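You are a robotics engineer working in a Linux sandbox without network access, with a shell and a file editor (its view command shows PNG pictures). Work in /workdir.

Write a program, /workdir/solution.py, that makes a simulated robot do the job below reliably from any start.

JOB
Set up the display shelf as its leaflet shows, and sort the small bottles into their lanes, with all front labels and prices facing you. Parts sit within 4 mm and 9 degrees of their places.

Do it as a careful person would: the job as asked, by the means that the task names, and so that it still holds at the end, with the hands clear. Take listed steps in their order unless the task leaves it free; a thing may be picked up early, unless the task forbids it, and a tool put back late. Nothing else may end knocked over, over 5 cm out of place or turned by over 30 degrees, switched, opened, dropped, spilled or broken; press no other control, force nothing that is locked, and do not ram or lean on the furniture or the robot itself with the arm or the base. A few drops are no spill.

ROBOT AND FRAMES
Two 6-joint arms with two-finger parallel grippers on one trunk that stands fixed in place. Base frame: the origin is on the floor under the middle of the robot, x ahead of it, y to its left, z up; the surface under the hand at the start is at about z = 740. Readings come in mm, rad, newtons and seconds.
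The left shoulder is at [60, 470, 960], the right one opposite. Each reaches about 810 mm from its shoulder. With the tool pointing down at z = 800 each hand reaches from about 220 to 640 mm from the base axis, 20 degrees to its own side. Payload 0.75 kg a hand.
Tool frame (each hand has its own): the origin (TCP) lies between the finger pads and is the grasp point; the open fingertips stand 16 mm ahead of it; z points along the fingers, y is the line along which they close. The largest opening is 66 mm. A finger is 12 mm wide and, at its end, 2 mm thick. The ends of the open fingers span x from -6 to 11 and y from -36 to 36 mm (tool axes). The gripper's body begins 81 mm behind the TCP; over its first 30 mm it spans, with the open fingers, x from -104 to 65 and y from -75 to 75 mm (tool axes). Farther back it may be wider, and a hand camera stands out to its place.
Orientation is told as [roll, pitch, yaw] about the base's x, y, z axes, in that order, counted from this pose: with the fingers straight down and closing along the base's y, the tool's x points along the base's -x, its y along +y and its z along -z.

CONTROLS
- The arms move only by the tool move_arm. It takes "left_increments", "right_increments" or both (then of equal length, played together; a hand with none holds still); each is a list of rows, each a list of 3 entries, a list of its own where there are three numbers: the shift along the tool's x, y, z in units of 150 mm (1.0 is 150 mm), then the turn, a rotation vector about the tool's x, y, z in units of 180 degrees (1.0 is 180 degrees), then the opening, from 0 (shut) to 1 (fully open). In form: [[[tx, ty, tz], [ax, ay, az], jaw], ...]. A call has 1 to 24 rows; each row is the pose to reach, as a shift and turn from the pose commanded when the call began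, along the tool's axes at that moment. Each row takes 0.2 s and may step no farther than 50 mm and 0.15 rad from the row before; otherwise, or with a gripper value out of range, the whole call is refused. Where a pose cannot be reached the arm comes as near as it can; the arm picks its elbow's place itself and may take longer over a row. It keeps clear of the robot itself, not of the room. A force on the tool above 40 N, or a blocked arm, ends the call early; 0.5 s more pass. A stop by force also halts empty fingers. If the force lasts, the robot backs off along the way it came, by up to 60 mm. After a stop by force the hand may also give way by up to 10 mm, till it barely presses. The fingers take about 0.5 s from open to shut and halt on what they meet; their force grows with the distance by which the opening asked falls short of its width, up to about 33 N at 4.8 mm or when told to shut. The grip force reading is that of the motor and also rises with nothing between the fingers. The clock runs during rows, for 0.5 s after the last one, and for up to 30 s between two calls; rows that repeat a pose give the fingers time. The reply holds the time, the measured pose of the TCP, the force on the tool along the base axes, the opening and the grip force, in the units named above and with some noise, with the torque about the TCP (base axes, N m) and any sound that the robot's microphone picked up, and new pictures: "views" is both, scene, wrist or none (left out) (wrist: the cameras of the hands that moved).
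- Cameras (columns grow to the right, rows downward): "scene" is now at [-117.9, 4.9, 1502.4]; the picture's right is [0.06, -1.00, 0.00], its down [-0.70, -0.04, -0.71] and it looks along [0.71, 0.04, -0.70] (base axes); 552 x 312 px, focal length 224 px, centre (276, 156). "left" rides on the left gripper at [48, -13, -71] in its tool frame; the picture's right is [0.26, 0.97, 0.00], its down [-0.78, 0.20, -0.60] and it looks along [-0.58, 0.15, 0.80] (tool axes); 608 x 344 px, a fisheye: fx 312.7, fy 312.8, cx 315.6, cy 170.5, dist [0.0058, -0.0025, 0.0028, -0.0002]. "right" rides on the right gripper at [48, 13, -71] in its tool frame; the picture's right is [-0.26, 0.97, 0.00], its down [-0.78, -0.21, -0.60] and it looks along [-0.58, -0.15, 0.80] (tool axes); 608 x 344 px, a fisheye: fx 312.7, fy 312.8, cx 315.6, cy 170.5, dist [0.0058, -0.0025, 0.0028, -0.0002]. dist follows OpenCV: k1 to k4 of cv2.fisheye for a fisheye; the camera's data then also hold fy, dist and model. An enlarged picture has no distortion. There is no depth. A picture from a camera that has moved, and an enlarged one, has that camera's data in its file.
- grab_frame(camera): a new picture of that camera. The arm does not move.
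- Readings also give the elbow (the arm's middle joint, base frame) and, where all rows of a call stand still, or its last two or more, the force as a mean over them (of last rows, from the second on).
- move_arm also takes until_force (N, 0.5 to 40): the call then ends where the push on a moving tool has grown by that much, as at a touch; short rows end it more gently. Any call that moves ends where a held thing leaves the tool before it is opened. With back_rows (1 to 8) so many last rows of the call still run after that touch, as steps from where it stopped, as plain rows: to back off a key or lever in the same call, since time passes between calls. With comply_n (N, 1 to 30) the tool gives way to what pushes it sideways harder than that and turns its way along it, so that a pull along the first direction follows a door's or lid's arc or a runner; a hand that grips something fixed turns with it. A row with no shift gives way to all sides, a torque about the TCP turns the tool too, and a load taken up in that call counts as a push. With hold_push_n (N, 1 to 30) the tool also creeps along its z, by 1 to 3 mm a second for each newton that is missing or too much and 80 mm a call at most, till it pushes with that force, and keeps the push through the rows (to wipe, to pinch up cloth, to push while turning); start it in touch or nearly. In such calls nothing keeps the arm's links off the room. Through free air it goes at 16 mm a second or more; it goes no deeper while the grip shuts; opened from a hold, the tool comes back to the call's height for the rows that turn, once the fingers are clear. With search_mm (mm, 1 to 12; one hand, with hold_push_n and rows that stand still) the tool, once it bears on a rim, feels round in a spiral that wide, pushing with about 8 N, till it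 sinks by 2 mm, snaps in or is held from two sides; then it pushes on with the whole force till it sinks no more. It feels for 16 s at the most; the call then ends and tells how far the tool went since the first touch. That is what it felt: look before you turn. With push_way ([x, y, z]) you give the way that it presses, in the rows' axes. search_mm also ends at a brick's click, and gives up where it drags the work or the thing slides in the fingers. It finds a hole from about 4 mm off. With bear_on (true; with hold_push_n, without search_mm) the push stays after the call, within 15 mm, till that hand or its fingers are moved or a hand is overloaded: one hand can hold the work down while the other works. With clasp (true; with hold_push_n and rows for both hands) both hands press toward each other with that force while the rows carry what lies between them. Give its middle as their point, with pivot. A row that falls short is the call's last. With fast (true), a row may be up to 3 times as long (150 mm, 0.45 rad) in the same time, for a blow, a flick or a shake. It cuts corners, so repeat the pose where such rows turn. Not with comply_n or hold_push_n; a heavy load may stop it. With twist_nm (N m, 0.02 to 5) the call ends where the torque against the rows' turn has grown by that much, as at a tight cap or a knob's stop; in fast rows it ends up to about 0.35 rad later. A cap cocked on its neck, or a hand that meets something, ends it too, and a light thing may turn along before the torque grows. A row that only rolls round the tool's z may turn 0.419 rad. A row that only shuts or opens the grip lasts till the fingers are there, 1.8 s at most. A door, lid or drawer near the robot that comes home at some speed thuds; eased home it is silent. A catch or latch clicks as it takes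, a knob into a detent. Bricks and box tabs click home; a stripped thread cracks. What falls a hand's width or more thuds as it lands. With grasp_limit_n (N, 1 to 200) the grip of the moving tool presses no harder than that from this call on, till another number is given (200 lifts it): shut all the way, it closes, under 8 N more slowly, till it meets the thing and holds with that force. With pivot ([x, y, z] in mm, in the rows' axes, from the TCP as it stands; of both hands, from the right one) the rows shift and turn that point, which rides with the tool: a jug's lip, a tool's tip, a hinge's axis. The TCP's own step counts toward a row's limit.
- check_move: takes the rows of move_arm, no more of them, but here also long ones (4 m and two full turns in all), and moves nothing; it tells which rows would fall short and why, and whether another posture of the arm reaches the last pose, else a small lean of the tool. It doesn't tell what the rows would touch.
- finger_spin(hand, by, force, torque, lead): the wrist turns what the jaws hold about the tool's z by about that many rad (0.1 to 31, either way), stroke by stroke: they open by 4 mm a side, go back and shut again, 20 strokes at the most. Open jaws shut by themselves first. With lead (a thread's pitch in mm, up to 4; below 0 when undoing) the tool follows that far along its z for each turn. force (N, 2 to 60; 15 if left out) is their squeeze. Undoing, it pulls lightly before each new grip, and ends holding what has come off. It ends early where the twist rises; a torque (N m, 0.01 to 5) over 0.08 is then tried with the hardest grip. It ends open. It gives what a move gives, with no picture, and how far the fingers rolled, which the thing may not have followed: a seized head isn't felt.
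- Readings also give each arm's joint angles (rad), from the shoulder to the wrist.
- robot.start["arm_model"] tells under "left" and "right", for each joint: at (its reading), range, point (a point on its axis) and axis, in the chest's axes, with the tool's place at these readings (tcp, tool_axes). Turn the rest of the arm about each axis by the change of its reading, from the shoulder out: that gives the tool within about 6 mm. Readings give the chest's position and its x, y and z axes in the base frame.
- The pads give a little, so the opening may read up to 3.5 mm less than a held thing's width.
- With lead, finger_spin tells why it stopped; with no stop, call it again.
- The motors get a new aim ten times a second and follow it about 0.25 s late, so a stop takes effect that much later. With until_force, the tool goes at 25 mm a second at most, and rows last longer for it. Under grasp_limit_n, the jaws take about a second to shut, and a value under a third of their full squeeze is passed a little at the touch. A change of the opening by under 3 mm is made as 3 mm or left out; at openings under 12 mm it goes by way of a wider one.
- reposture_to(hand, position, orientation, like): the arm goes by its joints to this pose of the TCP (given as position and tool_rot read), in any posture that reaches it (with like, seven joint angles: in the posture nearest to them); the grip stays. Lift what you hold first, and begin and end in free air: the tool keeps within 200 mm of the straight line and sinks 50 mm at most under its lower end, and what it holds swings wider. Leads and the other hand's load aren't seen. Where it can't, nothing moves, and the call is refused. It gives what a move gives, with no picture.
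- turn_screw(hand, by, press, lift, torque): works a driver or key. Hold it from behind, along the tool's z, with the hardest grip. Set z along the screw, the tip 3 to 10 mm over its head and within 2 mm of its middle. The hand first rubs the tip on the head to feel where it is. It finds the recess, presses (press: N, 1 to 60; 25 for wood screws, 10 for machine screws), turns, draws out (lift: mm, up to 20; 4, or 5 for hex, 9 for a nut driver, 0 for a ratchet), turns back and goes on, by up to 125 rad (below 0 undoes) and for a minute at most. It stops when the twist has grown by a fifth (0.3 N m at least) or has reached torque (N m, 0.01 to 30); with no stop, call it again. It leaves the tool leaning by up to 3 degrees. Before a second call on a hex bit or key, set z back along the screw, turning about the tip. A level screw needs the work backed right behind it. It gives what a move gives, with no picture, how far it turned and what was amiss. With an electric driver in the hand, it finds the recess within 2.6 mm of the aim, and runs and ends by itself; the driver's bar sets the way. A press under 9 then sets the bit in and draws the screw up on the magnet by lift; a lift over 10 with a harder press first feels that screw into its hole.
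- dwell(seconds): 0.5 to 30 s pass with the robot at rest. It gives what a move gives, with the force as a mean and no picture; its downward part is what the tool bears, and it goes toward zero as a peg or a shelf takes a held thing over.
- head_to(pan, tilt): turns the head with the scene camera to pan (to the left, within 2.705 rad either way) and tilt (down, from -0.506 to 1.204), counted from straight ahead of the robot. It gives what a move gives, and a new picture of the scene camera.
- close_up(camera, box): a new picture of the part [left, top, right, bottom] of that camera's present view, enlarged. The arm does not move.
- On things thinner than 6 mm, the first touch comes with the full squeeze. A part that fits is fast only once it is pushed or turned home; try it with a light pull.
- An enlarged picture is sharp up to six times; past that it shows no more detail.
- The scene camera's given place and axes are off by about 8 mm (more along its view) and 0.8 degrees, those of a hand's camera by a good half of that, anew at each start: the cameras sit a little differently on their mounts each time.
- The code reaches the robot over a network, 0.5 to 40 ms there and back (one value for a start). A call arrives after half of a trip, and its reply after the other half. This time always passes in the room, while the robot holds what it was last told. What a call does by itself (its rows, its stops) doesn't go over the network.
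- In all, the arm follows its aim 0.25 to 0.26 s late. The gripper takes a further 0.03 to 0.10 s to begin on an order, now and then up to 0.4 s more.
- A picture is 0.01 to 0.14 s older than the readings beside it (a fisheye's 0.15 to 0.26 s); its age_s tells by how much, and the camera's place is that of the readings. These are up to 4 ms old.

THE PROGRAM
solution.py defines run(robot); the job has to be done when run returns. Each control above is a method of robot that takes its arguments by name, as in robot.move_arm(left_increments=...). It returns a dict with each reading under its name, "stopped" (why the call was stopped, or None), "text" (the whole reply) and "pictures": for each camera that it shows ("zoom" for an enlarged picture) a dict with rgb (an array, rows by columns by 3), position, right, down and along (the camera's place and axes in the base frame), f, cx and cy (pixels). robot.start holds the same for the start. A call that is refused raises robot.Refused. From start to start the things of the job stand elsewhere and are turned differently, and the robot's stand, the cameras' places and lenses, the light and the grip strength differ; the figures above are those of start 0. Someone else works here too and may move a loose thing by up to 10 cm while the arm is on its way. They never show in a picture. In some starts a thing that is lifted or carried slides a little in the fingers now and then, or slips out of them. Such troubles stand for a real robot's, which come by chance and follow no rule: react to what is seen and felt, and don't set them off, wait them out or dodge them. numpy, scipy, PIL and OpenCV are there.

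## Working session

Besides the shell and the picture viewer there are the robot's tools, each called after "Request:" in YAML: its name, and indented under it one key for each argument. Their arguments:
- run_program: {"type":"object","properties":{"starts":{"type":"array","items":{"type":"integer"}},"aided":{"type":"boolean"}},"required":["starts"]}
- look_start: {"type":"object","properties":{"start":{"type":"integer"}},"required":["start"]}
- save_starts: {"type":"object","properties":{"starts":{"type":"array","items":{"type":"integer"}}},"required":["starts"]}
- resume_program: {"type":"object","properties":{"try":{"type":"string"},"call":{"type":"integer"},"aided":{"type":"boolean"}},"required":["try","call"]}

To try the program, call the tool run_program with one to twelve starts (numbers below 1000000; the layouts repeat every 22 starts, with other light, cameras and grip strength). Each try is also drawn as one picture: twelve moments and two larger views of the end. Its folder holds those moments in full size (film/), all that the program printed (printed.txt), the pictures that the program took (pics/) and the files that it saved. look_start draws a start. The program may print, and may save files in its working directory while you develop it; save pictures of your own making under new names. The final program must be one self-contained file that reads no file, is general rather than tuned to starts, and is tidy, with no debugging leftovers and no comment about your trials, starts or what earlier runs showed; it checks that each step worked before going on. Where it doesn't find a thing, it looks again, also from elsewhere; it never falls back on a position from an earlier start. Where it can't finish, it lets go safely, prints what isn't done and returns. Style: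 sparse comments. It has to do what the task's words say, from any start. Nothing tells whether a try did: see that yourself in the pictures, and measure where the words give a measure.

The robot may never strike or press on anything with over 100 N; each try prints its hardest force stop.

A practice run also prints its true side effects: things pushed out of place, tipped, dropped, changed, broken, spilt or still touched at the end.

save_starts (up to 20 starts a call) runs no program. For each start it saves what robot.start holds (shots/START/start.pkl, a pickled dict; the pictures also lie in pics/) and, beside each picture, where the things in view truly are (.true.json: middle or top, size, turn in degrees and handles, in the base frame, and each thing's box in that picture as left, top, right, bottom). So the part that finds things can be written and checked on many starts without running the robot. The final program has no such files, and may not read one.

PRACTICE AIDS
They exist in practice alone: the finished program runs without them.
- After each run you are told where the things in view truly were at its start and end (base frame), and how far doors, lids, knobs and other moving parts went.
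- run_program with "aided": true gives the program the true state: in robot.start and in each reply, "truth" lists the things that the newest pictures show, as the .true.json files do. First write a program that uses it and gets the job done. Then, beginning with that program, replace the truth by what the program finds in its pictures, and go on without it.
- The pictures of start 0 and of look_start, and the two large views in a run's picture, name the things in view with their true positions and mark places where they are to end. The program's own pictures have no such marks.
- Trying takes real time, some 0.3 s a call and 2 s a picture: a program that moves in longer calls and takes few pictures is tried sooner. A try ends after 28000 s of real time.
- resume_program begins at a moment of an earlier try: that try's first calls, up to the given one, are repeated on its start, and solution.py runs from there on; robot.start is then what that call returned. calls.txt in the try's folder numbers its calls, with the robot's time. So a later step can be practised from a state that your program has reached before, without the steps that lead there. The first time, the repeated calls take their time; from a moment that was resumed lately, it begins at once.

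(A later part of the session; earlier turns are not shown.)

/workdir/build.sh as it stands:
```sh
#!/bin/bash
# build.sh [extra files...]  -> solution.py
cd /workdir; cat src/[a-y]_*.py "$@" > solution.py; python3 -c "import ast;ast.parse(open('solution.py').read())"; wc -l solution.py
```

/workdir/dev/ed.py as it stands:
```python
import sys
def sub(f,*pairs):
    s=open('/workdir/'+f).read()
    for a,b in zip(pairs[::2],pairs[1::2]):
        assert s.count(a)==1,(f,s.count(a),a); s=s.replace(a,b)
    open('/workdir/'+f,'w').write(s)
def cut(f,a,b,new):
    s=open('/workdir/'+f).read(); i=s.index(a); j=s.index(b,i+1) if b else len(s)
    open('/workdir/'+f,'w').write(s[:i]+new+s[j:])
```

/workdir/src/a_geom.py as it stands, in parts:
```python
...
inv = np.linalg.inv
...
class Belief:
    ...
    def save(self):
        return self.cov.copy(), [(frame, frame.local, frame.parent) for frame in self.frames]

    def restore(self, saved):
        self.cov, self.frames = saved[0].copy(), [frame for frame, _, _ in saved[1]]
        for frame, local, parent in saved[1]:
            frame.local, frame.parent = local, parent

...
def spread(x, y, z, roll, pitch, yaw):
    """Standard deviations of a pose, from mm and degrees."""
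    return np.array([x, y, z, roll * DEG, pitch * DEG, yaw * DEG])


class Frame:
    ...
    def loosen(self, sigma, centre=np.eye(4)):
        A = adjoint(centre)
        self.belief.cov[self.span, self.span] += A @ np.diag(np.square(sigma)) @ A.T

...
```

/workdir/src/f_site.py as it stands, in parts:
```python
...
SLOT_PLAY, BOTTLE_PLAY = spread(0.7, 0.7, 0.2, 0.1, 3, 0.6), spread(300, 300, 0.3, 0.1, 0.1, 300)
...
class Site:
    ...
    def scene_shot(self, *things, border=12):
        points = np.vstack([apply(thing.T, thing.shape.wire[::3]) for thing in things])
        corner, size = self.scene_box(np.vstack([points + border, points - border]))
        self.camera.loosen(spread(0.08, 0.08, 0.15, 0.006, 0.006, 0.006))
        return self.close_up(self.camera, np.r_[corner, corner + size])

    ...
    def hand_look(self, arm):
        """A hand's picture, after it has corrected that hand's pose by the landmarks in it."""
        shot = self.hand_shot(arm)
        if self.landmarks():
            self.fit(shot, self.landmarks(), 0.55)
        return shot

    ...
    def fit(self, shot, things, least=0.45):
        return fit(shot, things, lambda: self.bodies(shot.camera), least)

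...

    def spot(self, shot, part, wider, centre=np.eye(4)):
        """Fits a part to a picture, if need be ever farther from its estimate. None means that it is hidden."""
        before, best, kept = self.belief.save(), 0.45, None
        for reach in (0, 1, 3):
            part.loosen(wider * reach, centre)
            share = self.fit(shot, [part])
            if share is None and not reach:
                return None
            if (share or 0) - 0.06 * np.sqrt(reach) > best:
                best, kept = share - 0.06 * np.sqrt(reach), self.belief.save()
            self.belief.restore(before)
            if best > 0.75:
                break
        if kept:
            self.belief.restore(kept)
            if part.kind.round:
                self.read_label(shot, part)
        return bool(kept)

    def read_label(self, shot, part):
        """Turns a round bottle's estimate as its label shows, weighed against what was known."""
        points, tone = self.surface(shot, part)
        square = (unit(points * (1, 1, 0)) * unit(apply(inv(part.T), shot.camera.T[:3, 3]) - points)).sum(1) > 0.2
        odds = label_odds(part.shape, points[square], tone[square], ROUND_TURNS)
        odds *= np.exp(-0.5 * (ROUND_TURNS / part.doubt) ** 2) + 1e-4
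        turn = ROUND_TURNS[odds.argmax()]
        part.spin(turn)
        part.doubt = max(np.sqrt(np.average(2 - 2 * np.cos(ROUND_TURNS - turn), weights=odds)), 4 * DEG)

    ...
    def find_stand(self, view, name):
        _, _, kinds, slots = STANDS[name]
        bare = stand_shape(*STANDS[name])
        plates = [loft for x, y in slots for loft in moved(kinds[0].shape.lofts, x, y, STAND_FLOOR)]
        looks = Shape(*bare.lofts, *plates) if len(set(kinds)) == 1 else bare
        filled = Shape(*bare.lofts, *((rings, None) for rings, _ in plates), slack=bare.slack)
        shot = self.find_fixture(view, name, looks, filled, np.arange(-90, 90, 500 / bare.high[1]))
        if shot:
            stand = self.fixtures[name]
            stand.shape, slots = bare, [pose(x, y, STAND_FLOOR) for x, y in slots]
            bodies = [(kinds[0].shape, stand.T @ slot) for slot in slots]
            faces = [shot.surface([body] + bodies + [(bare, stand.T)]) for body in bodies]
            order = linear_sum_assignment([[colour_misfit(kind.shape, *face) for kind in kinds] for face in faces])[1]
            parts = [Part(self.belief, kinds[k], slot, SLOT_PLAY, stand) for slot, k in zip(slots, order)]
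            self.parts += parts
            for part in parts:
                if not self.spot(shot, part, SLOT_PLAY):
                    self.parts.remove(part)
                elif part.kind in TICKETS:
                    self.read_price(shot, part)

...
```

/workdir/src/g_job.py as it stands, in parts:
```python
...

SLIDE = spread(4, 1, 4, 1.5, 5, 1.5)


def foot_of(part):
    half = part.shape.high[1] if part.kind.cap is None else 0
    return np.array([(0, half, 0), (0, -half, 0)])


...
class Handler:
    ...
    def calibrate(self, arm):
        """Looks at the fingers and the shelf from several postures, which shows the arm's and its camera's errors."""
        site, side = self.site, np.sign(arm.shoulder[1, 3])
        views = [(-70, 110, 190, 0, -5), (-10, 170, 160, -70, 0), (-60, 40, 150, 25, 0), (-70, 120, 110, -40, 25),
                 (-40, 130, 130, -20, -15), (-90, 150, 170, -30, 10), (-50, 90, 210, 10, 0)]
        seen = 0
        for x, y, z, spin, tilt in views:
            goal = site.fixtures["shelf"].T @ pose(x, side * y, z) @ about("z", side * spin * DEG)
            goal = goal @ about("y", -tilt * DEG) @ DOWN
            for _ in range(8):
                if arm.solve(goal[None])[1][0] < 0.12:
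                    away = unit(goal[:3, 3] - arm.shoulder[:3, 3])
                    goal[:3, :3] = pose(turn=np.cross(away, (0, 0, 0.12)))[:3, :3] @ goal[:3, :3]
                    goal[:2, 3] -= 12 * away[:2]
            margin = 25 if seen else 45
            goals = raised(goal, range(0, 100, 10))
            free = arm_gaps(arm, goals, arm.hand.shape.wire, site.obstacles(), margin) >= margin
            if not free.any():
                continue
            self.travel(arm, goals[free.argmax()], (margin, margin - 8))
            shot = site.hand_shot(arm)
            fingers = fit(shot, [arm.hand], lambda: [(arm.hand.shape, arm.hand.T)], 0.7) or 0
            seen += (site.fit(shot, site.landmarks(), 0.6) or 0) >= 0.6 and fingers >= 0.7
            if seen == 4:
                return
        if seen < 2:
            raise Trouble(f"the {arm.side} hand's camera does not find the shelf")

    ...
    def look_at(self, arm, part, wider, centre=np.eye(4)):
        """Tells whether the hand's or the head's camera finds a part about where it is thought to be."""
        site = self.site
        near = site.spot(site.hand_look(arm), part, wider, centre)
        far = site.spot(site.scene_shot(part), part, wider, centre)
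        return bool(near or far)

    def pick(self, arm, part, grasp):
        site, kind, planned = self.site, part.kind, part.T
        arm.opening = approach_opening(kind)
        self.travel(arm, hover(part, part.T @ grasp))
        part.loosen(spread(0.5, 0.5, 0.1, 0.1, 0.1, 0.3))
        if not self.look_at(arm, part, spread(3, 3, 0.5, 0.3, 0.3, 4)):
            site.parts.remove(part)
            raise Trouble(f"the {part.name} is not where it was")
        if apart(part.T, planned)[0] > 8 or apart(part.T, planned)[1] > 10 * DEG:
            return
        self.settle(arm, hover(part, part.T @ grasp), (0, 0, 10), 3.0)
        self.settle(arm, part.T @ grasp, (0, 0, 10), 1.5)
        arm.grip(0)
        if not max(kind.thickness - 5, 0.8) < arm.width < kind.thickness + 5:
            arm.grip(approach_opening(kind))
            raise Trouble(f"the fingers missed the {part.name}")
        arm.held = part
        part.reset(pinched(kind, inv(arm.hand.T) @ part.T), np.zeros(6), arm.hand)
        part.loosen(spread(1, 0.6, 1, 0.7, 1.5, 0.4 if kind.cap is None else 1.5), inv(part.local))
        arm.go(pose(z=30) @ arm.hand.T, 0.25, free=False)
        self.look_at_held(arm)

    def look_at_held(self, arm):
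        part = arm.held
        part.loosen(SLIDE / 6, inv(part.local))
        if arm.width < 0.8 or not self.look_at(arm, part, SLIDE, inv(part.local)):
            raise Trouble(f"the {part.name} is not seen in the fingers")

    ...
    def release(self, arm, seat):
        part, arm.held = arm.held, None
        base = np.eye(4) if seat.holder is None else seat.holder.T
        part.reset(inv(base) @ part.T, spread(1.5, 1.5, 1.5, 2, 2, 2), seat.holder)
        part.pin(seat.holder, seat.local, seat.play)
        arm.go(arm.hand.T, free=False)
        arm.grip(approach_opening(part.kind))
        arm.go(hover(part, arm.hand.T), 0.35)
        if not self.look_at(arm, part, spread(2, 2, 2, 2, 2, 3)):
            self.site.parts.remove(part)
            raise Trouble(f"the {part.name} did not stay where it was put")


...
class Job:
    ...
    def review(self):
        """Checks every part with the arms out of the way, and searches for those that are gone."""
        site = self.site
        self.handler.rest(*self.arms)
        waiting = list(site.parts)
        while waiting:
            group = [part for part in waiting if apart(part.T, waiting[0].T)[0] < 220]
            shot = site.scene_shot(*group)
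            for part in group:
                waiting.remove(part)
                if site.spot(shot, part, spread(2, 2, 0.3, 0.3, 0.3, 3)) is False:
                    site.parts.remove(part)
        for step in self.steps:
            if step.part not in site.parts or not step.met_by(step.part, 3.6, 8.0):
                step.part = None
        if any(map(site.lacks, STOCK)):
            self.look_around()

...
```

View /workdir/m1.png

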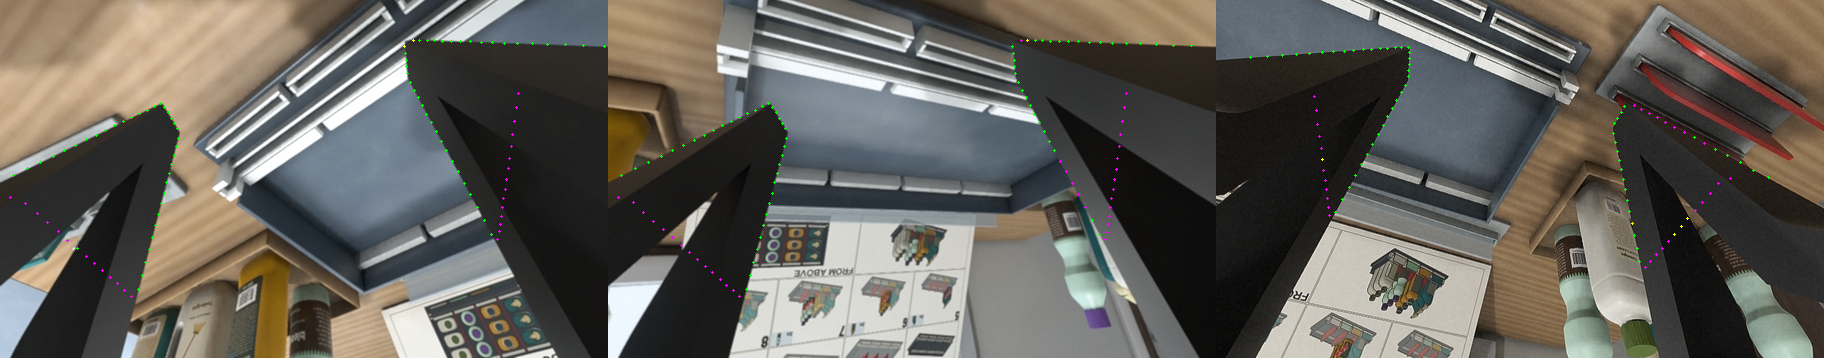

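View /workdir/m.png

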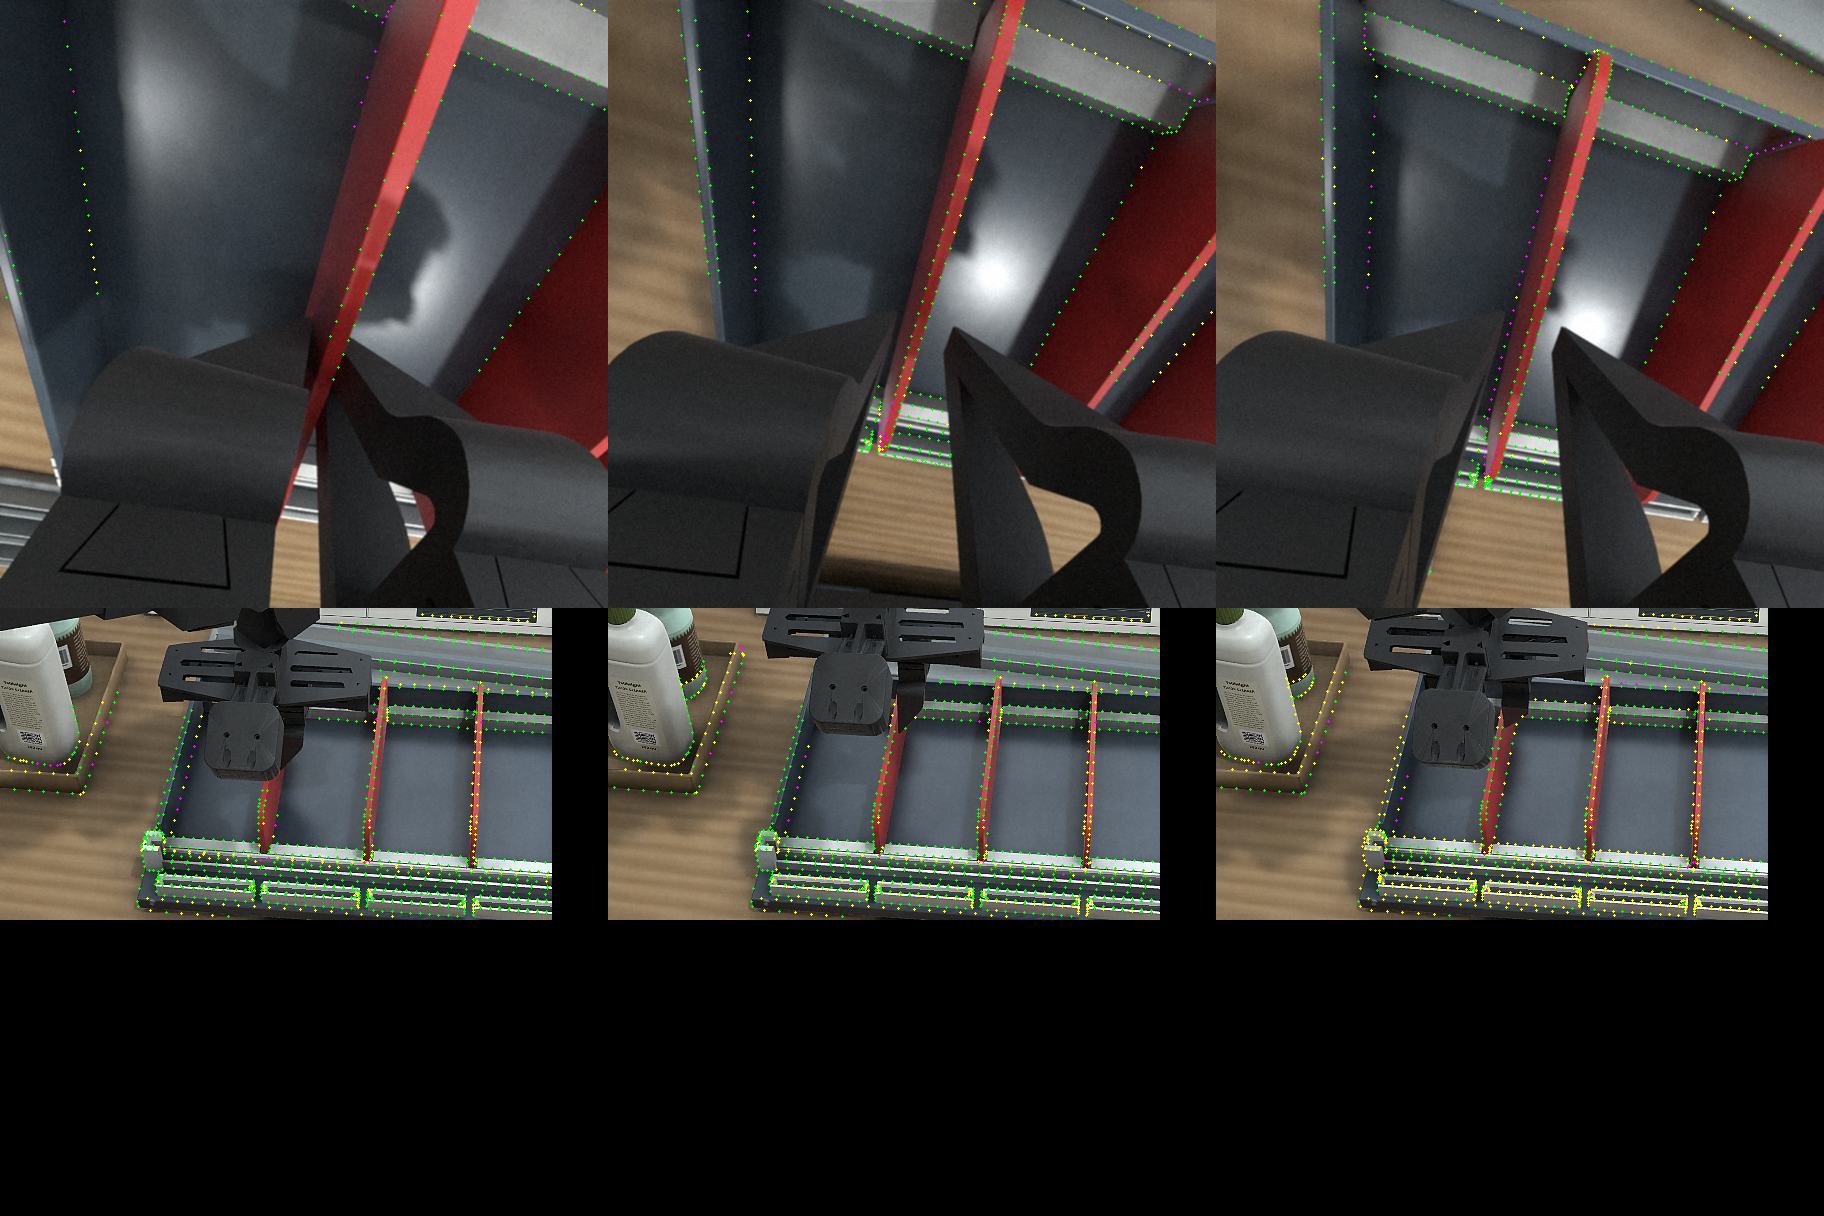

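```bash
cd /workdir/dev; python3 - <<'E'
from ed import *
cut('src/f_site.py','    def spot(self','    def read_label','''    def spot(self, shots, part, wider, centre=np.eye(4)):
        """Fits a part to pictures, if need be ever farther from its estimate. None means that it is hidden."""
        before, best, kept = self.belief.save(), 0.42, None
        for reach, order in [(0, shots)] + list(itertools.product((1, 3), itertools.permutations(shots))):
            part.loosen(wider * reach, centre)
            shares = [share for share in [self.fit(shot, [part]) for shot in order] if share is not None]
            if not reach:
                views = len(shares)
            if not views:
                return None
            score = sum(shares) / max(views, len(shares)) - 0.08 * np.sqrt(reach)
            if score > best:
                best, kept = score, self.belief.save()
            self.belief.restore(before)
            if best > 0.74:
                break
        if kept:
            self.belief.restore(kept)
            for shot in shots if part.kind.round else []:
                self.read_label(shot, part)
        return bool(kept)

''')
sub('src/f_site.py','self.spot(shot, part, SLOT_PLAY)','self.spot([shot], part, SLOT_PLAY)')
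sub('src/g_job.py','SLIDE = spread(4, 1, 4, 1.5, 5, 1.5)\n','''SLIDE, CREEP = spread(4, 0.1, 4, 0.1, 5, 0.2), spread(0.4, 0.1, 0.4, 0.12, 0.5, 0.15)
''',
'''        near = site.spot(site.hand_look(arm), part, wider, centre)
        far = site.spot(site.scene_shot(part), part, wider, centre)
        return bool(near or far)
''','''        return bool(site.spot([site.scene_shot(part), site.hand_look(arm)], part, wider, centre))
''',
'"""Tells whether the hand\'s or the head\'s camera finds a part about where it is thought to be."""','"""Tells whether the head\'s and the hand\'s camera find a part about where it is thought to be."""',
'part.loosen(SLIDE / 6, inv(part.local))','part.loosen(CREEP * (1 if part.kind.cap is None else 2), inv(part.local))',
'site.spot(shot, part, spread(2, 2, 0.3, 0.3, 0.3, 3))','site.spot([shot], part, wander(part.kind))',
'self.look_at(arm, part, spread(3, 3, 0.5, 0.3, 0.3, 4))','self.look_at(arm, part, spread(3, 3, 0.1, 0.1, 0.1, 4))',
'self.look_at(arm, part, spread(2, 2, 2, 2, 2, 3))','self.look_at(arm, part, wander(part.kind))',
'def foot_of(part):','''def wander(kind):
    """How a part may be off when it is left standing: a plate within its slot's plane, a bottle on its floor."""
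    return spread(0.3, 2, 2, 1.5, 0.7, 0.2) if kind.cap is None else spread(2, 2, 0.3, 0.5, 0.5, 3)


def foot_of(part):''',
'''lambda: [(arm.hand.shape, arm.hand.T)], 0.7) or 0''','''lambda: [(arm.hand.shape, arm.hand.T)], 0.5) or 0''','fingers >= 0.7','fingers >= 0.5')
E
cd ..; ./build.sh dev/debug.py
cat > ev.sh <<'E'
#!/bin/bash
# ev.sh RUN [pattern]
grep -E "${2:-SEARCH|PICK|SLID|DONE|PRINT|TEXT|REVIEW|Trace|Error}" /workdir/runs/$1/log.txt | sed -E 's/ +/ /g; s/\[ /[/g; s/\. / /g; s/\.\]/]/g; s/ wall.*//' | cut -c1-${3:-170}
E
chmod +x ev.sh
```

```text
1806 solution.py
```

Request:
run_program:
  starts: [0,1,3,5]
  aided: true

```text
start 0: the program ran to its end; ended at 253 s after 213 calls; force stops 0; side effects: none; picture: runs/014_start0/film.png
truly, at the start (base frame, mm): lane divider middle [298.0, 275.0, 775.0], turned -107.0 degrees; lane divider middle [330.0, 265.0, 775.0], turned -107.0 degrees; lane divider middle [363.0, 255.0, 775.0], turned -107.0 degrees; front guard middle [679.0, 77.0, 768.0], turned -88.0 degrees; toilet cleaner ticket middle [436.0, -293.0, 771.0], turned -96.0 degrees; bathroom cleaner ticket middle [399.0, -193.0, 771.0], turned -96.0 degrees; bleach ticket middle [389.0, -288.0, 771.0], turned -96.0 degrees; floor cleaner ticket middle [447.0, -198.0, 771.0], turned -96.0 degrees; small bleach bottle middle [573.0, 516.0, 837.0], turned 53.0 degrees; small toilet cleaner bottle middle [577.0, 429.0, 829.0], turned -79.0 degrees; small floor cleaner bottle middle [582.0, 340.0, 829.0], turned 85.0 degrees; small bathroom cleaner bottle middle [651.0, 520.0, 829.0], turned -101.0 degrees; small toilet cleaner bottle middle [656.0, 431.0, 829.0], turned 108.0 degrees; small bleach bottle middle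 [660.0, 344.0, 837.0], turned -157.0 degrees; small bathroom cleaner bottle middle [567.0, -182.0, 829.0], turned 95.0 degrees; small floor cleaner bottle middle [565.0, -270.0, 829.0], turned -101.0 degrees
truly, at the end (base frame, mm): lane divider middle [544.0, 143.0, 783.0], turned -180.0 degrees; lane divider middle [544.0, 66.0, 783.0], turned -180.0 degrees; lane divider middle [544.0, -13.0, 783.0], turned -180.0 degrees; front guard middle [679.0, 77.0, 768.0], turned -88.0 degrees; toilet cleaner ticket middle [436.0, -293.0, 771.0], turned -96.0 degrees; bathroom cleaner ticket middle [399.0, -193.0, 771.0], turned -96.0 degrees; bleach ticket middle [389.0, -288.0, 771.0], turned -96.0 degrees; floor cleaner ticket middle [447.0, -198.0, 771.0], turned -96.0 degrees; small bleach bottle middle [573.0, 516.0, 837.0], turned 53.0 degrees; small toilet cleaner bottle middle [577.0, 429.0, 829.0], turned -79.0 degrees; small floor cleaner bottle middle [582.0, 340.0, 829.0], turned 85.0 degrees; small bathroom cleaner bottle middle [651.0, 520.0, 829.0], turned -101.0 degrees; small toilet cleaner bottle middle [656.0, 431.0, 829.0], turned 108.0 degrees; small bleach bottle middle [660.0, 344.0, 837.0], turned -157.0 degrees; small bathroom cleaner bottle middle [567.0, -182.0, 829.0], turned 95.0 degrees; small floor cleaner bottle middle [565.0, -270.0, 829.0], turned -101.0 degrees
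Stopped: the front guard does not get in its slot.
Not done: the front guard in its slot, the toilet cleaner ticket at lane 1, the bathroom cleaner ticket at lane 2, the bleach ticket at lane 3, the fl

start 1: the program ran to its end; ended at 499 s after 416 calls; force stops 2, the hardest at 42 N; side effects: none; picture: runs/014_start1/film.png
truly, at the start (base frame, mm): lane divider middle [266.0, 258.0, 775.0], turned -91.0 degrees; lane divider middle [300.0, 258.0, 775.0], turned -91.0 degrees; lane divider middle [334.0, 257.0, 775.0], turned -91.0 degrees; front guard middle [644.0, 61.0, 768.0], turned -94.0 degrees; toilet cleaner ticket middle [410.0, -286.0, 771.0], turned -104.0 degrees; bathroom cleaner ticket middle [386.0, -181.0, 771.0], turned -104.0 degrees; bleach ticket middle [363.0, -274.0, 771.0], turned -104.0 degrees; floor cleaner ticket middle [433.0, -192.0, 771.0], turned -104.0 degrees; small bleach bottle middle [524.0, 525.0, 837.0], turned 49.0 degrees; small toilet cleaner bottle middle [523.0, 438.0, 829.0], turned -83.0 degrees; small floor cleaner bottle middle [523.0, 349.0, 829.0], turned 81.0 degrees; small bathroom cleaner bottle middle [602.0, 524.0, 829.0], turned -105.0 degrees; small toilet cleaner bottle middle [602.0, 435.0, 829.0], turned 104.0 degrees; small bleach bottle middle [601.0, 348.0, 837.0], turned -161.0 degrees; small bathroom cleaner bottle middle [547.0, -195.0, 829.0], turned 97.0 degrees; small floor cleaner bottle middle [548.0, -283.0, 829.0], turned -99.0 degrees
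truly, at the end (base frame, mm): lane divider middle [494.0, -13.0, 783.0], turned -180.0 degrees; lane divider middle [494.0, 144.0, 783.0], turned -180.0 degrees; lane divider middle [494.0, 65.0, 783.0], turned -180.0 degrees; front guard middle [408.0, 64.0, 776.0], turned -90.0 degrees; toilet cleaner ticket middle [385.0, 181.0, 774.0], turned -90.0 degrees; bathroom cleaner ticket middle [386.0, -181.0, 771.0], turned -104.0 degrees; bleach ticket middle [363.0, -274.0, 771.0], turned -104.0 degrees; floor cleaner ticket middle [433.0, -192.0, 771.0], turned -104.0 degrees; small bleach bottle middle [524.0, 525.0, 837.0], turned 49.0 degrees; small toilet cleaner bottle middle [523.0, 438.0, 829.0], turned -83.0 degrees; small floor cleaner bottle middle [523.0, 349.0, 829.0], turned 81.0 degrees; small bathroom cleaner bottle middle [602.0, 524.0, 829.0], turned -105.0 degrees; small toilet cleaner bottle middle [602.0, 435.0, 829.0], turned 104.0 degrees; small bleach bottle middle [601.0, 348.0, 837.0], turned -161.0 degrees; small bathroom cleaner bottle middle [547.0, -195.0, 829.0], turned 97.0 degrees; small floor cleaner bottle middle [548.0, -283.0, 829.0], turned -99.0 degrees
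Stopped: the toilet cleaner ticket does not get at lane 1.
Not done: the toilet cleaner ticket at lane 1, the bathroom cleaner ticket at lane 2, the bleach ticket at lane 3, the floor cleaner ticket at lane 4,

start 3: the program ran to its end; ended at 570 s after 485 calls; force stops 0; side effects: none; picture: runs/014_start3/film.png
truly, at the start (base frame, mm): lane divider middle [336.0, 259.0, 775.0], turned -92.0 degrees; lane divider middle [370.0, 258.0, 775.0], turned -92.0 degrees; lane divider middle [404.0, 256.0, 775.0], turned -92.0 degrees; front guard middle [637.0, -8.0, 768.0], turned -93.0 degrees; toilet cleaner ticket middle [349.0, -389.0, 771.0], turned -105.0 degrees; bathroom cleaner ticket middle [328.0, -284.0, 771.0], turned -105.0 degrees; bleach ticket middle [303.0, -377.0, 771.0], turned -105.0 degrees; floor cleaner ticket middle [374.0, -297.0, 771.0], turned -105.0 degrees; small bleach bottle middle [520.0, 421.0, 837.0], turned 53.0 degrees; small toilet cleaner bottle middle [523.0, 335.0, 829.0], turned -79.0 degrees; small floor cleaner bottle middle [527.0, 245.0, 829.0], turned 85.0 degrees; small bathroom cleaner bottle middle [598.0, 425.0, 829.0], turned -101.0 degrees; small toilet cleaner bottle middle [602.0, 336.0, 829.0], turned 108.0 degrees; small bleach bottle middle [605.0, 249.0, 837.0], turned -157.0 degrees; small bathroom cleaner bottle middle [532.0, -282.0, 829.0], turned 96.0 degrees; small floor cleaner bottle middle [532.0, -370.0, 829.0], turned -100.0 degrees
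truly, at the end (base frame, mm): lane divider middle [494.0, -35.0, 783.0], turned 180.0 degrees; lane divider middle [494.0, 43.0, 783.0], turned -180.0 degrees; lane divider middle [494.0, -113.0, 783.0], turned 180.0 degrees; front guard middle [408.0, -35.0, 776.0], turned -90.0 degrees; toilet cleaner ticket middle [383.0, 82.0, 779.0], turned -91.0 degrees; bathroom cleaner ticket middle [384.0, 5.0, 779.0], turned -90.0 degrees; bleach ticket middle [383.0, -74.0, 779.0], turned -90.0 degrees; floor cleaner ticket middle [383.0, -151.0, 779.0], turned -90.0 degrees; small bleach bottle middle [520.0, 421.0, 837.0], turned 53.0 degrees; small toilet cleaner bottle middle [523.0, 335.0, 829.0], turned -79.0 degrees; small floor cleaner bottle middle [527.0, 245.0, 829.0], turned 85.0 degrees; small bathroom cleaner bottle middle [598.0, 425.0, 829.0], turned -101.0 degrees; small toilet cleaner bottle middle [602.0, 336.0, 829.0], turned 108.0 degrees; small bleach bottle middle [605.0, 249.0, 837.0], turned -157.0 degrees; small bathroom cleaner bottle middle [532.0, -282.0, 829.0], turned 96.0 degrees; small floor cleaner bottle middle [532.0, -370.0, 829.0], turned -100.0 degrees
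Stopped: the floor cleaner ticket does not get at lane 4.
Not done: the floor cleaner ticket at lane 4, the toilet cleaner in the back of lane 1, the toilet cleaner in the middle of lane 1, the toilet cleaner

start 5: the program ran to its end; ended at 1440 s after 992 calls; force stops 0; side effects: none; picture: runs/014_start5/film.png
truly, at the start (base frame, mm): lane divider middle [262.0, 341.0, 775.0], turned -87.0 degrees; lane divider middle [296.0, 342.0, 775.0], turned -87.0 degrees; lane divider middle [330.0, 344.0, 775.0], turned -87.0 degrees; front guard middle [643.0, 139.0, 768.0], turned -95.0 degrees; toilet cleaner ticket middle [396.0, -203.0, 771.0], turned -57.0 degrees; bathroom cleaner ticket middle [304.0, -148.0, 771.0], turned -57.0 degrees; bleach ticket middle [356.0, -229.0, 771.0], turned -57.0 degrees; floor cleaner ticket middle [345.0, -122.0, 771.0], turned -57.0 degrees; small bleach bottle middle [542.0, 573.0, 837.0], turned 42.0 degrees; small toilet cleaner bottle middle [529.0, 487.0, 829.0], turned -90.0 degrees; small floor cleaner bottle middle [517.0, 399.0, 829.0], turned 74.0 degrees; small bathroom cleaner bottle middle [619.0, 562.0, 829.0], turned -112.0 degrees; small toilet cleaner bottle middle [607.0, 474.0, 829.0], turned 97.0 degrees; small bleach bottle middle [594.0, 388.0, 837.0], turned -168.0 degrees; small bathroom cleaner bottle middle [527.0, -129.0, 829.0], turned 98.0 degrees; small floor cleaner bottle middle [530.0, -217.0, 829.0], turned -98.0 degrees
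truly, at the end (base frame, mm): lane divider middle [494.0, 193.0, 783.0], turned 180.0 degrees; lane divider middle [494.0, 115.0, 783.0], turned 180.0 degrees; lane divider middle [496.0, 37.0, 783.0], turned 180.0 degrees; front guard middle [408.0, 115.0, 776.0], turned -90.0 degrees; toilet cleaner ticket middle [384.0, 232.0, 779.0], turned -90.0 degrees; bathroom cleaner ticket middle [383.0, 154.0, 779.0], turned -90.0 degrees; bleach ticket middle [383.0, 76.0, 779.0], turned -90.0 degrees; floor cleaner ticket middle [383.0, -1.0, 779.0], turned -90.0 degrees; small bleach bottle middle [542.0, 573.0, 837.0], turned 42.0 degrees; small toilet cleaner bottle middle [544.0, 233.0, 841.0], turned -88.0 degrees; small floor cleaner bottle middle [517.0, 399.0, 829.0], turned 74.0 degrees; small bathroom cleaner bottle middle [619.0, 562.0, 829.0], turned -112.0 degrees; small toilet cleaner bottle middle [448.0, 232.0, 841.0], turned -88.0 degrees; small bleach bottle middle [594.0, 388.0, 837.0], turned -168.0 degrees; small bathroom cleaner bottle middle [545.0, 154.0, 841.0], turned -90.0 degrees; small floor cleaner bottle middle [530.0, -217.0, 829.0], turned -98.0 degrees
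Stopped: the bathroom cleaner does not get in the front of lane 2.
Not done: the bathroom cleaner in the front of lane 2, the bleach in the back of lane 3, the bleach in the middle of lane 3, the bleach in the front o
```

```bash
cd /workdir; ./ev.sh 014_start5 "PICK|SLID|DONE|PRINT|TEXT|REVIEW|SEARCH" 140; echo; ./ev.sh 014_start0 "DONE|PRINT|plan front" 130 | head -6
```

```text
[44 13] SEARCH 10011 True 7 set() [0 1 2 3]
[62 81] PICK left divider [328 354 748 -0 -0 3] tool z [-0.0, 0.17, -0.98] x [0.05, -0.98, -0.17] at [0 -23 39] room 0.36
[74 102] SLID [2.2 -1.7 -13.6 -0.3 -2.6 0 ]
[117 149] DONE divider [0.2 1.3 -0 -0 -0.1 0.1] est-true [-0.4 10.5 0.1] yaw 0 tilt 0/0
[117 149] PICK left divider [260 351 748 -0 -0 3] tool z [-0.0, 0.17, -0.98] x [-0.05, 0.98, 0.17] at [0 -5 37] room 0.26
[122 157] PICK left divider [294 352 748 -0 -1 3] tool z [0.0, 0.17, -0.98] x [-0.05, 0.98, 0.17] at [0 -5 37] room 0.30
[159 197] DONE divider [-0.1 -0.8 -0.1 0 -0.2 -0.1] est-true [-1 10.8 1 ] yaw 0 tilt 0/0
[159 197] PICK left divider [294 352 748 -0 -0 3] tool z [0.01, 0.0, -1.0] x [-0.05, 1.0, -0.0] at [0 -4 38] room 0.27
[164 204] PICK left divider [260 351 748 -0 -1 3] tool z [0.01, -0.0, -1.0] x [-0.05, 1.0, -0.0] at [0 -4 38] room 0.23
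[200 243] DONE divider [-0.5 -0.2 -0.2 0 0.5 0 ] est-true [-0.8 11 -0.1] yaw 0 tilt 1/0
[200 243] PICK left front guard [642 151 748 -0 -1 -5] tool z [0.18, -0.36, -0.92] x [0.15, 0.93, -0.33] at [-2 33 39] room 0.07
[237 284] DONE front guard [0 -0.4 -0.1 -0.1 0.7 -0 ] est-true [-0.7 9.9 0.4] yaw 0 tilt 1/0
[237 284] PICK right toilet cleaner ticket [397 -193 748 -0 0 33] tool z [-0.1, 0.14, -0.98] x [0.54, -0.82, -0.17] at [0 2 43] room 0.55
[259 313] SLID [-0.1 -1.4 -4.4 -1.7 -0.1 -0.2]
[266 323] PRINT Trouble: the toilet cleaner ticket is not seen in the fingers.
[270 326] SLID [-0.4 -0.4 5.8 -0.7 0.5 0.1]
[276 332] SLID [-0.5 0.1 -5.1 0.5 0.3 0 ]
[288 347] PRINT Trouble: the toilet cleaner ticket is not seen in the fingers.
[292 351] SLID [0.2 -0.8 5.7 -1.6 -0.1 0.1]
[298 356] SLID [-1.3 -0.5 -6.3 0.1 0.8 0.1]
[308 367] SLID [-0.7 -0.4 -16.8 -0.2 0.6 -0 ]
[322 380] DONE toilet cleaner ticket [0.1 -1 -0.1 0 0.9 0.5] est-true [0.1 10.2 0.5] yaw 1 tilt 1/1
[322 380] PICK left toilet cleaner ticket [383 7 756 0 1 1] tool z [-0.01, -0.17, -0.98] x [-0.02, 0.98, -0.17] at [0 -2 43] room 0.31
[346 412] SLID [-0.1 0.5 -4.9 -0.3 0.2 0.3]
[368 437] DONE toilet cleaner ticket [-0.1 -0.2 -0 0 1.5 0 ] est-true [-1.2 11 0.5] yaw 0 tilt 1/0
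[368 437] PICK left bathroom cleaner ticket [304 -139 748 -0 0 34] tool z [0.19, -0.29, -0.94] x [0.52, -0.78, 0.34] at [0 24 40] room 0.19
[391 464] SLID [1.9 2.1 0.2 3.5 -2.2 -0.6]
[418 493] SLID [1.2 -1.8 0.6 -3.3 -1.2 0.5]
[425 503] SLID [-0.3 5.1 -1.3 8.8 0.1 -0.6]
[441 522] PRINT Trouble: the bathroom cleaner ticket does not go into its place.
[460 538] DONE bathroom cleaner ticket [0.5 0.3 0 -0 0.6 0 ] est-true [1.2 12.6 0.1] yaw 0 tilt 1/0
[460 538] PICK left bathroom cleaner ticket [305 -138 748 -0 1 33] tool z [0.18, -0.29, -0.94] x [0.52, -0.78, 0.34] at [0 24 40] room 0.18
[494 585] DONE bathroom cleaner ticket [0.1 -0 -0 -0 0.3 0 ] est-true [-1.1 10.2 0.5] yaw 0 tilt 0/0
[494 585] PICK right bleach ticket [357 -220 748 -0 0 33] tool z [-0.19, 0.29, -0.94] x [-0.52, 0.79, 0.34] at [0 -24 40] room 0.47
[523 621] SLID [0.1 2.8 3.3 7.6 0.1 -0 ]
[538 634] DONE bleach ticket [-0.3 0.4 -0.1 0 0.7 0.2] est-true [-0.8 10.7 0.4] yaw 1 tilt 1/0
[538 634] PICK right floor cleaner ticket [345 -113 748 -0 0 33] tool z [-0.1, 0.14, -0.98] x [0.54, -0.82, -0.17] at [0 2 43] room 0.54
[561 666] PRINT Trouble: the floor cleaner ticket is not seen in the fingers.
[581 685] DONE floor cleaner ticket [0.3 0.2 0 -0 0.2 -0.2] est-true [-1.1 9.4 0.6] yaw 0 tilt 0/0
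[581 685] PICK left toilet cleaner [526 498 744 -0 -0 -3] tool z [-0.15, 0.31, -0.94] x [-0.42, 0.84, 0.34] at [3 4 145] room 0.40
[612 752] DONE toilet cleaner [0.6 0.4 0.3 0 0 -0.9] est-true [-1.7 10.4 -0.7] yaw 1 tilt 0/0
[612 752] PICK left toilet cleaner [290 159 740 0 -0 -91] tool z [-0.25, -0.06, -0.97] x [0.94, 0.23, -0.26] at [0 7 148] room 0.55
[651 814] DONE toilet cleaner [-0.2 0.4 0.3 0 0.1 -0.3] est-true [-3 10.6 -0.1] yaw -2 tilt 0/0
[651 814] PICK right toilet cleaner [535 -295 744 -0 -0 170] tool z [0.11, 0.23, -0.97] x [-0.41, -0.87, -0.26] at [-0 7 148] room 0.46
[680 873] DONE toilet cleaner [-0.5 -0.4 0.3 -0 -0.1 0.7]
[680 873] PICK left toilet cleaner [290 1 740 -0 -0 -149] tool z [0.0, -0.34, -0.94] x [0.01, -0.94, 0.34] at [-3 4 145] room 0.46
[723 949] DONE toilet cleaner [0.9 -0.2 0 0 0 -1.4]
[723 949] PICK left toilet cleaner [603 486 744 -0 0 -173] tool z [-0.04, -0.26, -0.97] x [0.13, 0.96, -0.26] at [0 10 148] room 0.23
[769 1007] DONE toilet cleaner [2.2 -2.1 0.1 0 0 -2.2] est-true [-2.7 9.5 -0.3] yaw -2 tilt 0/0
[769 1007] PICK left toilet cleaner [447 241 757 0 0 -2] tool z [0.29, -0.54, -0.79] x [-0.37, 0.7, -0.62] at [-1 10 148] room 0.41
[829 1076] DONE toilet cleaner [0.2 -0.4 -0.2 0 0.1 -0.2] est-true [-2.5 10.2 -0.6] yaw -2 tilt 0/0
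[829 1076] PICK right bathroom cleaner [527 -119 744 0 -0 -172] tool z [0.43, 0.18, -0.88] x [-0.82, -0.34, -0.47] at [0 0 166] room 0.41
[860 1134] DONE bathroom cleaner [-0.7 0.8 -0 -0 -0.1 -1.3] est-true [-0.2 8.8 -0 ] yaw -1 tilt 0/0
[860 1134] PICK left bathroom cleaner [291 1 740 -0 -0 -91] tool z [-0.1, -0.33, -0.94] x [-0.26, -0.9, 0.34] at [-6 1 163] room 0.44
[907 1225] DONE bathroom cleaner [1.6 -0 -0.2 -0 0 0.3] est-true [-2 11 0.4] yaw 1 tilt 0/0
[907 1225] PICK right bathroom cleaner [611 -291 744 -0 0 8] tool z [0.12, 0.93, -0.34] x [-0.04, -0.34, -0.94] at [-1 -5 164] room 0.35
[964 1314] DONE bathroom cleaner [2.1 2.1 0.1 -0 0 0.1]
[964 1314] PRINT Trouble: no bathroom cleaner can be brought in the front of lane 2.
[972 1341] REVIEW 1.3/0 0.8/0 0.3/0 0.5/1 0.6/1 0.3/0 0.6/1 0.4/0 0.2/0 0.9/2 1.0/0 1.7/0 2.9/0 None None None None None None None shelf [40
[972 1341] PRINT Trouble: no bathroom cleaner can be brought in the front of lane 2.
[976 1341] REVIEW 1.3/0 0.8/0 0.4/0 0.4/1 0.6/1 0.3/0 0.7/1 0.4/0 0.1/0 0.9/2 1.1/0 1.7/0 3.0/0 None None None None None None None shelf [40
[976 1341] PRINT Trouble: no bathroom cleaner can be brought in the front of lane 2.
[980 1341] REVIEW 1.3/0 0.8/0 0.4/0 0.4/1 0.7/1 0.4/0 0.7/1 0.4/0 0.1/0 0.9/2 1.2/0 1.7/0 3.0/0 None None None None None None None shelf [40
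[980 1341] PRINT Trouble: no bathroom cleaner can be brought in the front of lane 2.
[984 1341] REVIEW 1.3/0 0.8/0 0.4/0 0.4/1 0.7/1 0.4/0 0.7/1 0.4/0 0.1/0 0.9/2 1.2/0 1.7/0 3.0/0 None None None None None None None shelf [40
[984 1341] PRINT Trouble: no bathroom cleaner can be brought in the front of lane 2.
[988 1341] REVIEW 1.4/0 0.8/0 0.4/0 0.4/1 0.7/1 0.5/0 0.7/1 0.4/0 0.1/0 0.9/2 1.3/0 1.7/0 2.9/0 None None None None None None None shelf [40
[988 1341] PRINT Trouble: no bathroom cleaner can be brought in the front of lane 2.
[992 1341] REVIEW 1.4/0 0.8/0 0.4/0 0.4/1 0.8/1 0.5/0 0.7/1 0.4/0 0.1/0 0.9/2 1.3/0 1.7/0 2.9/0 None None None None None None None shelf [40
[992 1341] PRINT Stopped: the bathroom cleaner does not get in the front of lane 2.
[992 1341] PRINT Not done: the bathroom cleaner in the front of lane 2, the bleach in the back of lane 3, the bleach in the middle of lane 3

[126 157] DONE divider [-0.4 -0.3 0 0 2 -0.1] est-true [6.4 -4.6 0.1] yaw -0 tilt 2/1
[159 196] DONE divider [-0.8 0.8 -0.1 -0 0.6 -0.1] est-true [7.9 -5.6 1 ] yaw -0 tilt 1/0
[191 233] DONE divider [1 0.7 -0.1 0 -0.5 -0.2] est-true [8.2 -5.9 1 ] yaw -0 tilt 0/0
[191 233] plan front guard None 0.4s
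[191 233] PRINT Trouble: no front guard can be brought in its slot.
[198 244] plan front guard None 0.4s
```

```bash
cd /workdir; ./ev.sh 014_start1 "PICK|SLID|DONE|PRINT|TEXT|REVIEW" 140 | tail -n +7 | head -24; echo; ./ev.sh 014_start3 "PICK|SLID|DONE|PRINT|TEXT|REVIEW" 140 | head -48
```

```text
[177 215] DONE divider [0.3 -0.2 -0.1 0 -0.6 -0 ] est-true [5.2 1.2 1 ] yaw 0 tilt 1/0
[177 215] PICK left front guard [649 64 748 -0 -0 -4] tool z [0.15, -0.51, -0.85] x [-0.17, -0.86, 0.49] at [-1 109 35] room 0.03
[214 267] TEXT stopped in row 7 (left hand): the force on the tool passed its limit at 42 N (the readings are from after the stop); the comm
[214 267] PRINT Trouble: the left arm stopped: stopped in row 7 (left hand): the force on the tool passed its limit at 42 N (the readings ar
[218 270] SLID [1 -1.5 4.5 -3.6 0.4 0.5]
[238 290] DONE front guard [-0.7 -1 -0.2 0 2.1 0.1] est-true [4.9 1.8 0.4] yaw 0 tilt 2/0
[238 290] PICK right toilet cleaner ticket [416 -284 748 -0 -0 -13] tool z [0.04, 0.17, -0.98] x [0.23, 0.96, 0.17] at [0 -5 41] room 0.42
[268 329] DONE toilet cleaner ticket [0.4 0.9 0 -0 -0.7 0.2] est-true [5.1 1.7 0.6] yaw 0 tilt 1/0
[268 329] PICK left toilet cleaner ticket [388 29 757 -0 -1 0] tool z [0.01, -0.17, -0.98] x [-0.0, 0.98, -0.17] at [0 -2 43] room 0.38
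[287 356] SLID [-0.2 -0.5 -8.5 -0.4 0.2 0.2]
[290 358] SLID [-0.3 0.5 4.3 -0.2 0.1 0.1]
[293 362] SLID [0.9 -0 6.6 0.3 -1.2 -0.2]
[299 367] SLID [-0.1 -2.3 -3.3 -4.1 0.1 0.2]
[303 372] SLID [-0.3 2.3 3.5 3.9 0.2 0.3]
[310 378] SLID [-0 -0.6 -7.6 -0.9 0.3 0.1]
[317 387] SLID [0.9 0.8 10.5 1.1 -1 -0.3]
[320 390] SLID [0.1 -1.2 -4 -2.7 0.2 0.2]
[324 394] SLID [-1.3 0 7 1.5 0.8 0.4]
[333 407] TEXT stopped in row 7 (left hand): the force on the tool passed its limit at 40 N (the readings are from after the stop); the comm
[333 407] PRINT Trouble: the left arm stopped: stopped in row 7 (left hand): the force on the tool passed its limit at 40 N (the readings ar
[364 439] SLID [-0.6 -0.8 -20 -2 0.9 -0.2]
[369 445] SLID [-0.7 0.3 9.9 1.2 0.1 0.5]
[381 457] SLID [0.6 0.8 -19.6 0.5 0.7 0.1]
[387 464] SLID [-0.3 0.5 -6.2 0.6 0.6 0.1]

[60 80] PICK left divider [399 251 748 -0 -0 -3] tool z [0.01, 0.17, -0.98] x [-0.04, -0.98, -0.17] at [0 -23 39] room 0.55
[103 134] DONE divider [-0.1 0.5 -0.1 -0 -0.6 0.1] est-true [-3.4 -4.9 0 ] yaw 0 tilt 1/0
[103 134] PICK right divider [491 38 757 -0 -0 -90] tool z [0.64, -0.01, -0.77] x [-0.77, -0.01, -0.64] at [0 -52 39] room 0.12
[150 188] SLID [0.1 -0.8 -1.6 -3.9 -0.2 -0.1]
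[178 211] DONE divider [-0.5 0.3 -0.1 0 0.4 -0.2] est-true [-3.4 -5 0 ] yaw -0 tilt 0/0
[178 211] PICK left divider [331 254 748 -0 -1 -2] tool z [0.02, 0.34, -0.94] x [0.04, 0.94, 0.34] at [0 -56 36] room 0.53
[211 251] DONE divider [-0.6 0.9 -0.1 -0 1.3 -0.2] est-true [-2.9 -5.3 0 ] yaw -0 tilt 1/0
[211 251] PICK left divider [365 253 748 -0 -0 -3] tool z [0.02, 0.34, -0.94] x [0.04, 0.94, 0.34] at [0 -6 36] room 0.51
[244 288] DONE divider [0 -0.2 -0.4 -0 -0.1 0.1] est-true [-4.2 -5.3 0.7] yaw 0 tilt 0/0
[244 288] PICK right front guard [633 -13 748 -0 -0 -3] tool z [0.21, 0.49, -0.85] x [0.07, -0.87, -0.49] at [-2 -102 39] room 0.04
[281 334] DONE front guard [-0.2 -0.1 -0.2 0 0.2 0 ] est-true [-4.8 -5.6 0.4] yaw 0 tilt 0/0
[281 334] PICK right toilet cleaner ticket [345 -395 748 -0 -1 -15] tool z [0.1, 0.33, -0.94] x [0.24, 0.91, 0.34] at [0 -24 40] room 0.27
[316 378] DONE toilet cleaner ticket [-0.1 0.4 -0.2 0 0.1 0.1] est-true [-4.9 -5.2 0.4] yaw 1 tilt 0/0
[316 378] PICK right bathroom cleaner ticket [324 -290 748 -1 -4 -15] tool z [0.12, 0.15, -0.98] x [-0.25, -0.95, -0.17] at [0 2 43] room 0.
[335 405] SLID [-0.3 -0.9 -5.2 -2 0.1 -0.2]
[344 416] SLID [-1.5 0.9 6.8 1.7 1.2 0.2]
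[351 422] SLID [-0.5 -0.4 -6.5 -0.2 0.4 -0.1]
[359 433] SLID [0 -1.4 8.5 -2.8 -0.2 0 ]
[366 439] SLID [0.4 0.2 -6.7 -0 -0.2 -0.4]
[379 454] SLID [0.1 -0.3 7.6 -0.6 -0.1 -0.2]
[395 470] DONE bathroom cleaner ticket [-0 0.7 -0.1 -0 1.3 0.1] est-true [-5.3 -5.8 0.5] yaw 0 tilt 1/0
[395 470] PICK right bleach ticket [299 -382 748 -0 -1 -15] tool z [0.06, 0.16, -0.98] x [-0.25, -0.95, -0.17] at [0 2 43] room 0.24
[423 502] DONE bleach ticket [0.4 0.4 -0.1 -0 0.3 -0 ] est-true [-4 -5.1 0.5] yaw 0 tilt 0/0
[423 502] PICK right floor cleaner ticket [370 -302 748 -0 -0 -15] tool z [-0.04, -0.17, -0.98] x [0.26, 0.95, -0.17] at [0 -2 43] room 0.46
[445 530] PRINT Trouble: the floor cleaner ticket is not seen in the fingers.
[449 534] SLID [-0.2 -4.2 -9.4 -1.8 0.6 0.1]
[452 536] PRINT Trouble: the floor cleaner ticket is not seen in the fingers.
[456 539] PRINT Trouble: the floor cleaner ticket is not seen in the fingers.
[466 547] SLID [1.4 -1.5 -29.2 -3.3 -0.1 -0.2]
[470 551] PRINT Trouble: the floor cleaner ticket is not seen in the fingers.
[474 554] PRINT Trouble: the floor cleaner ticket is not seen in the fingers.
[478 556] PRINT Trouble: the floor cleaner ticket is not seen in the fingers.
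[479 558] PRINT Stopped: the floor cleaner ticket does not get at lane 4.
[485 570] PRINT Not done: the floor cleaner ticket at lane 4, the toilet cleaner in the back of lane 1, the toilet cleaner in the middle of 
```

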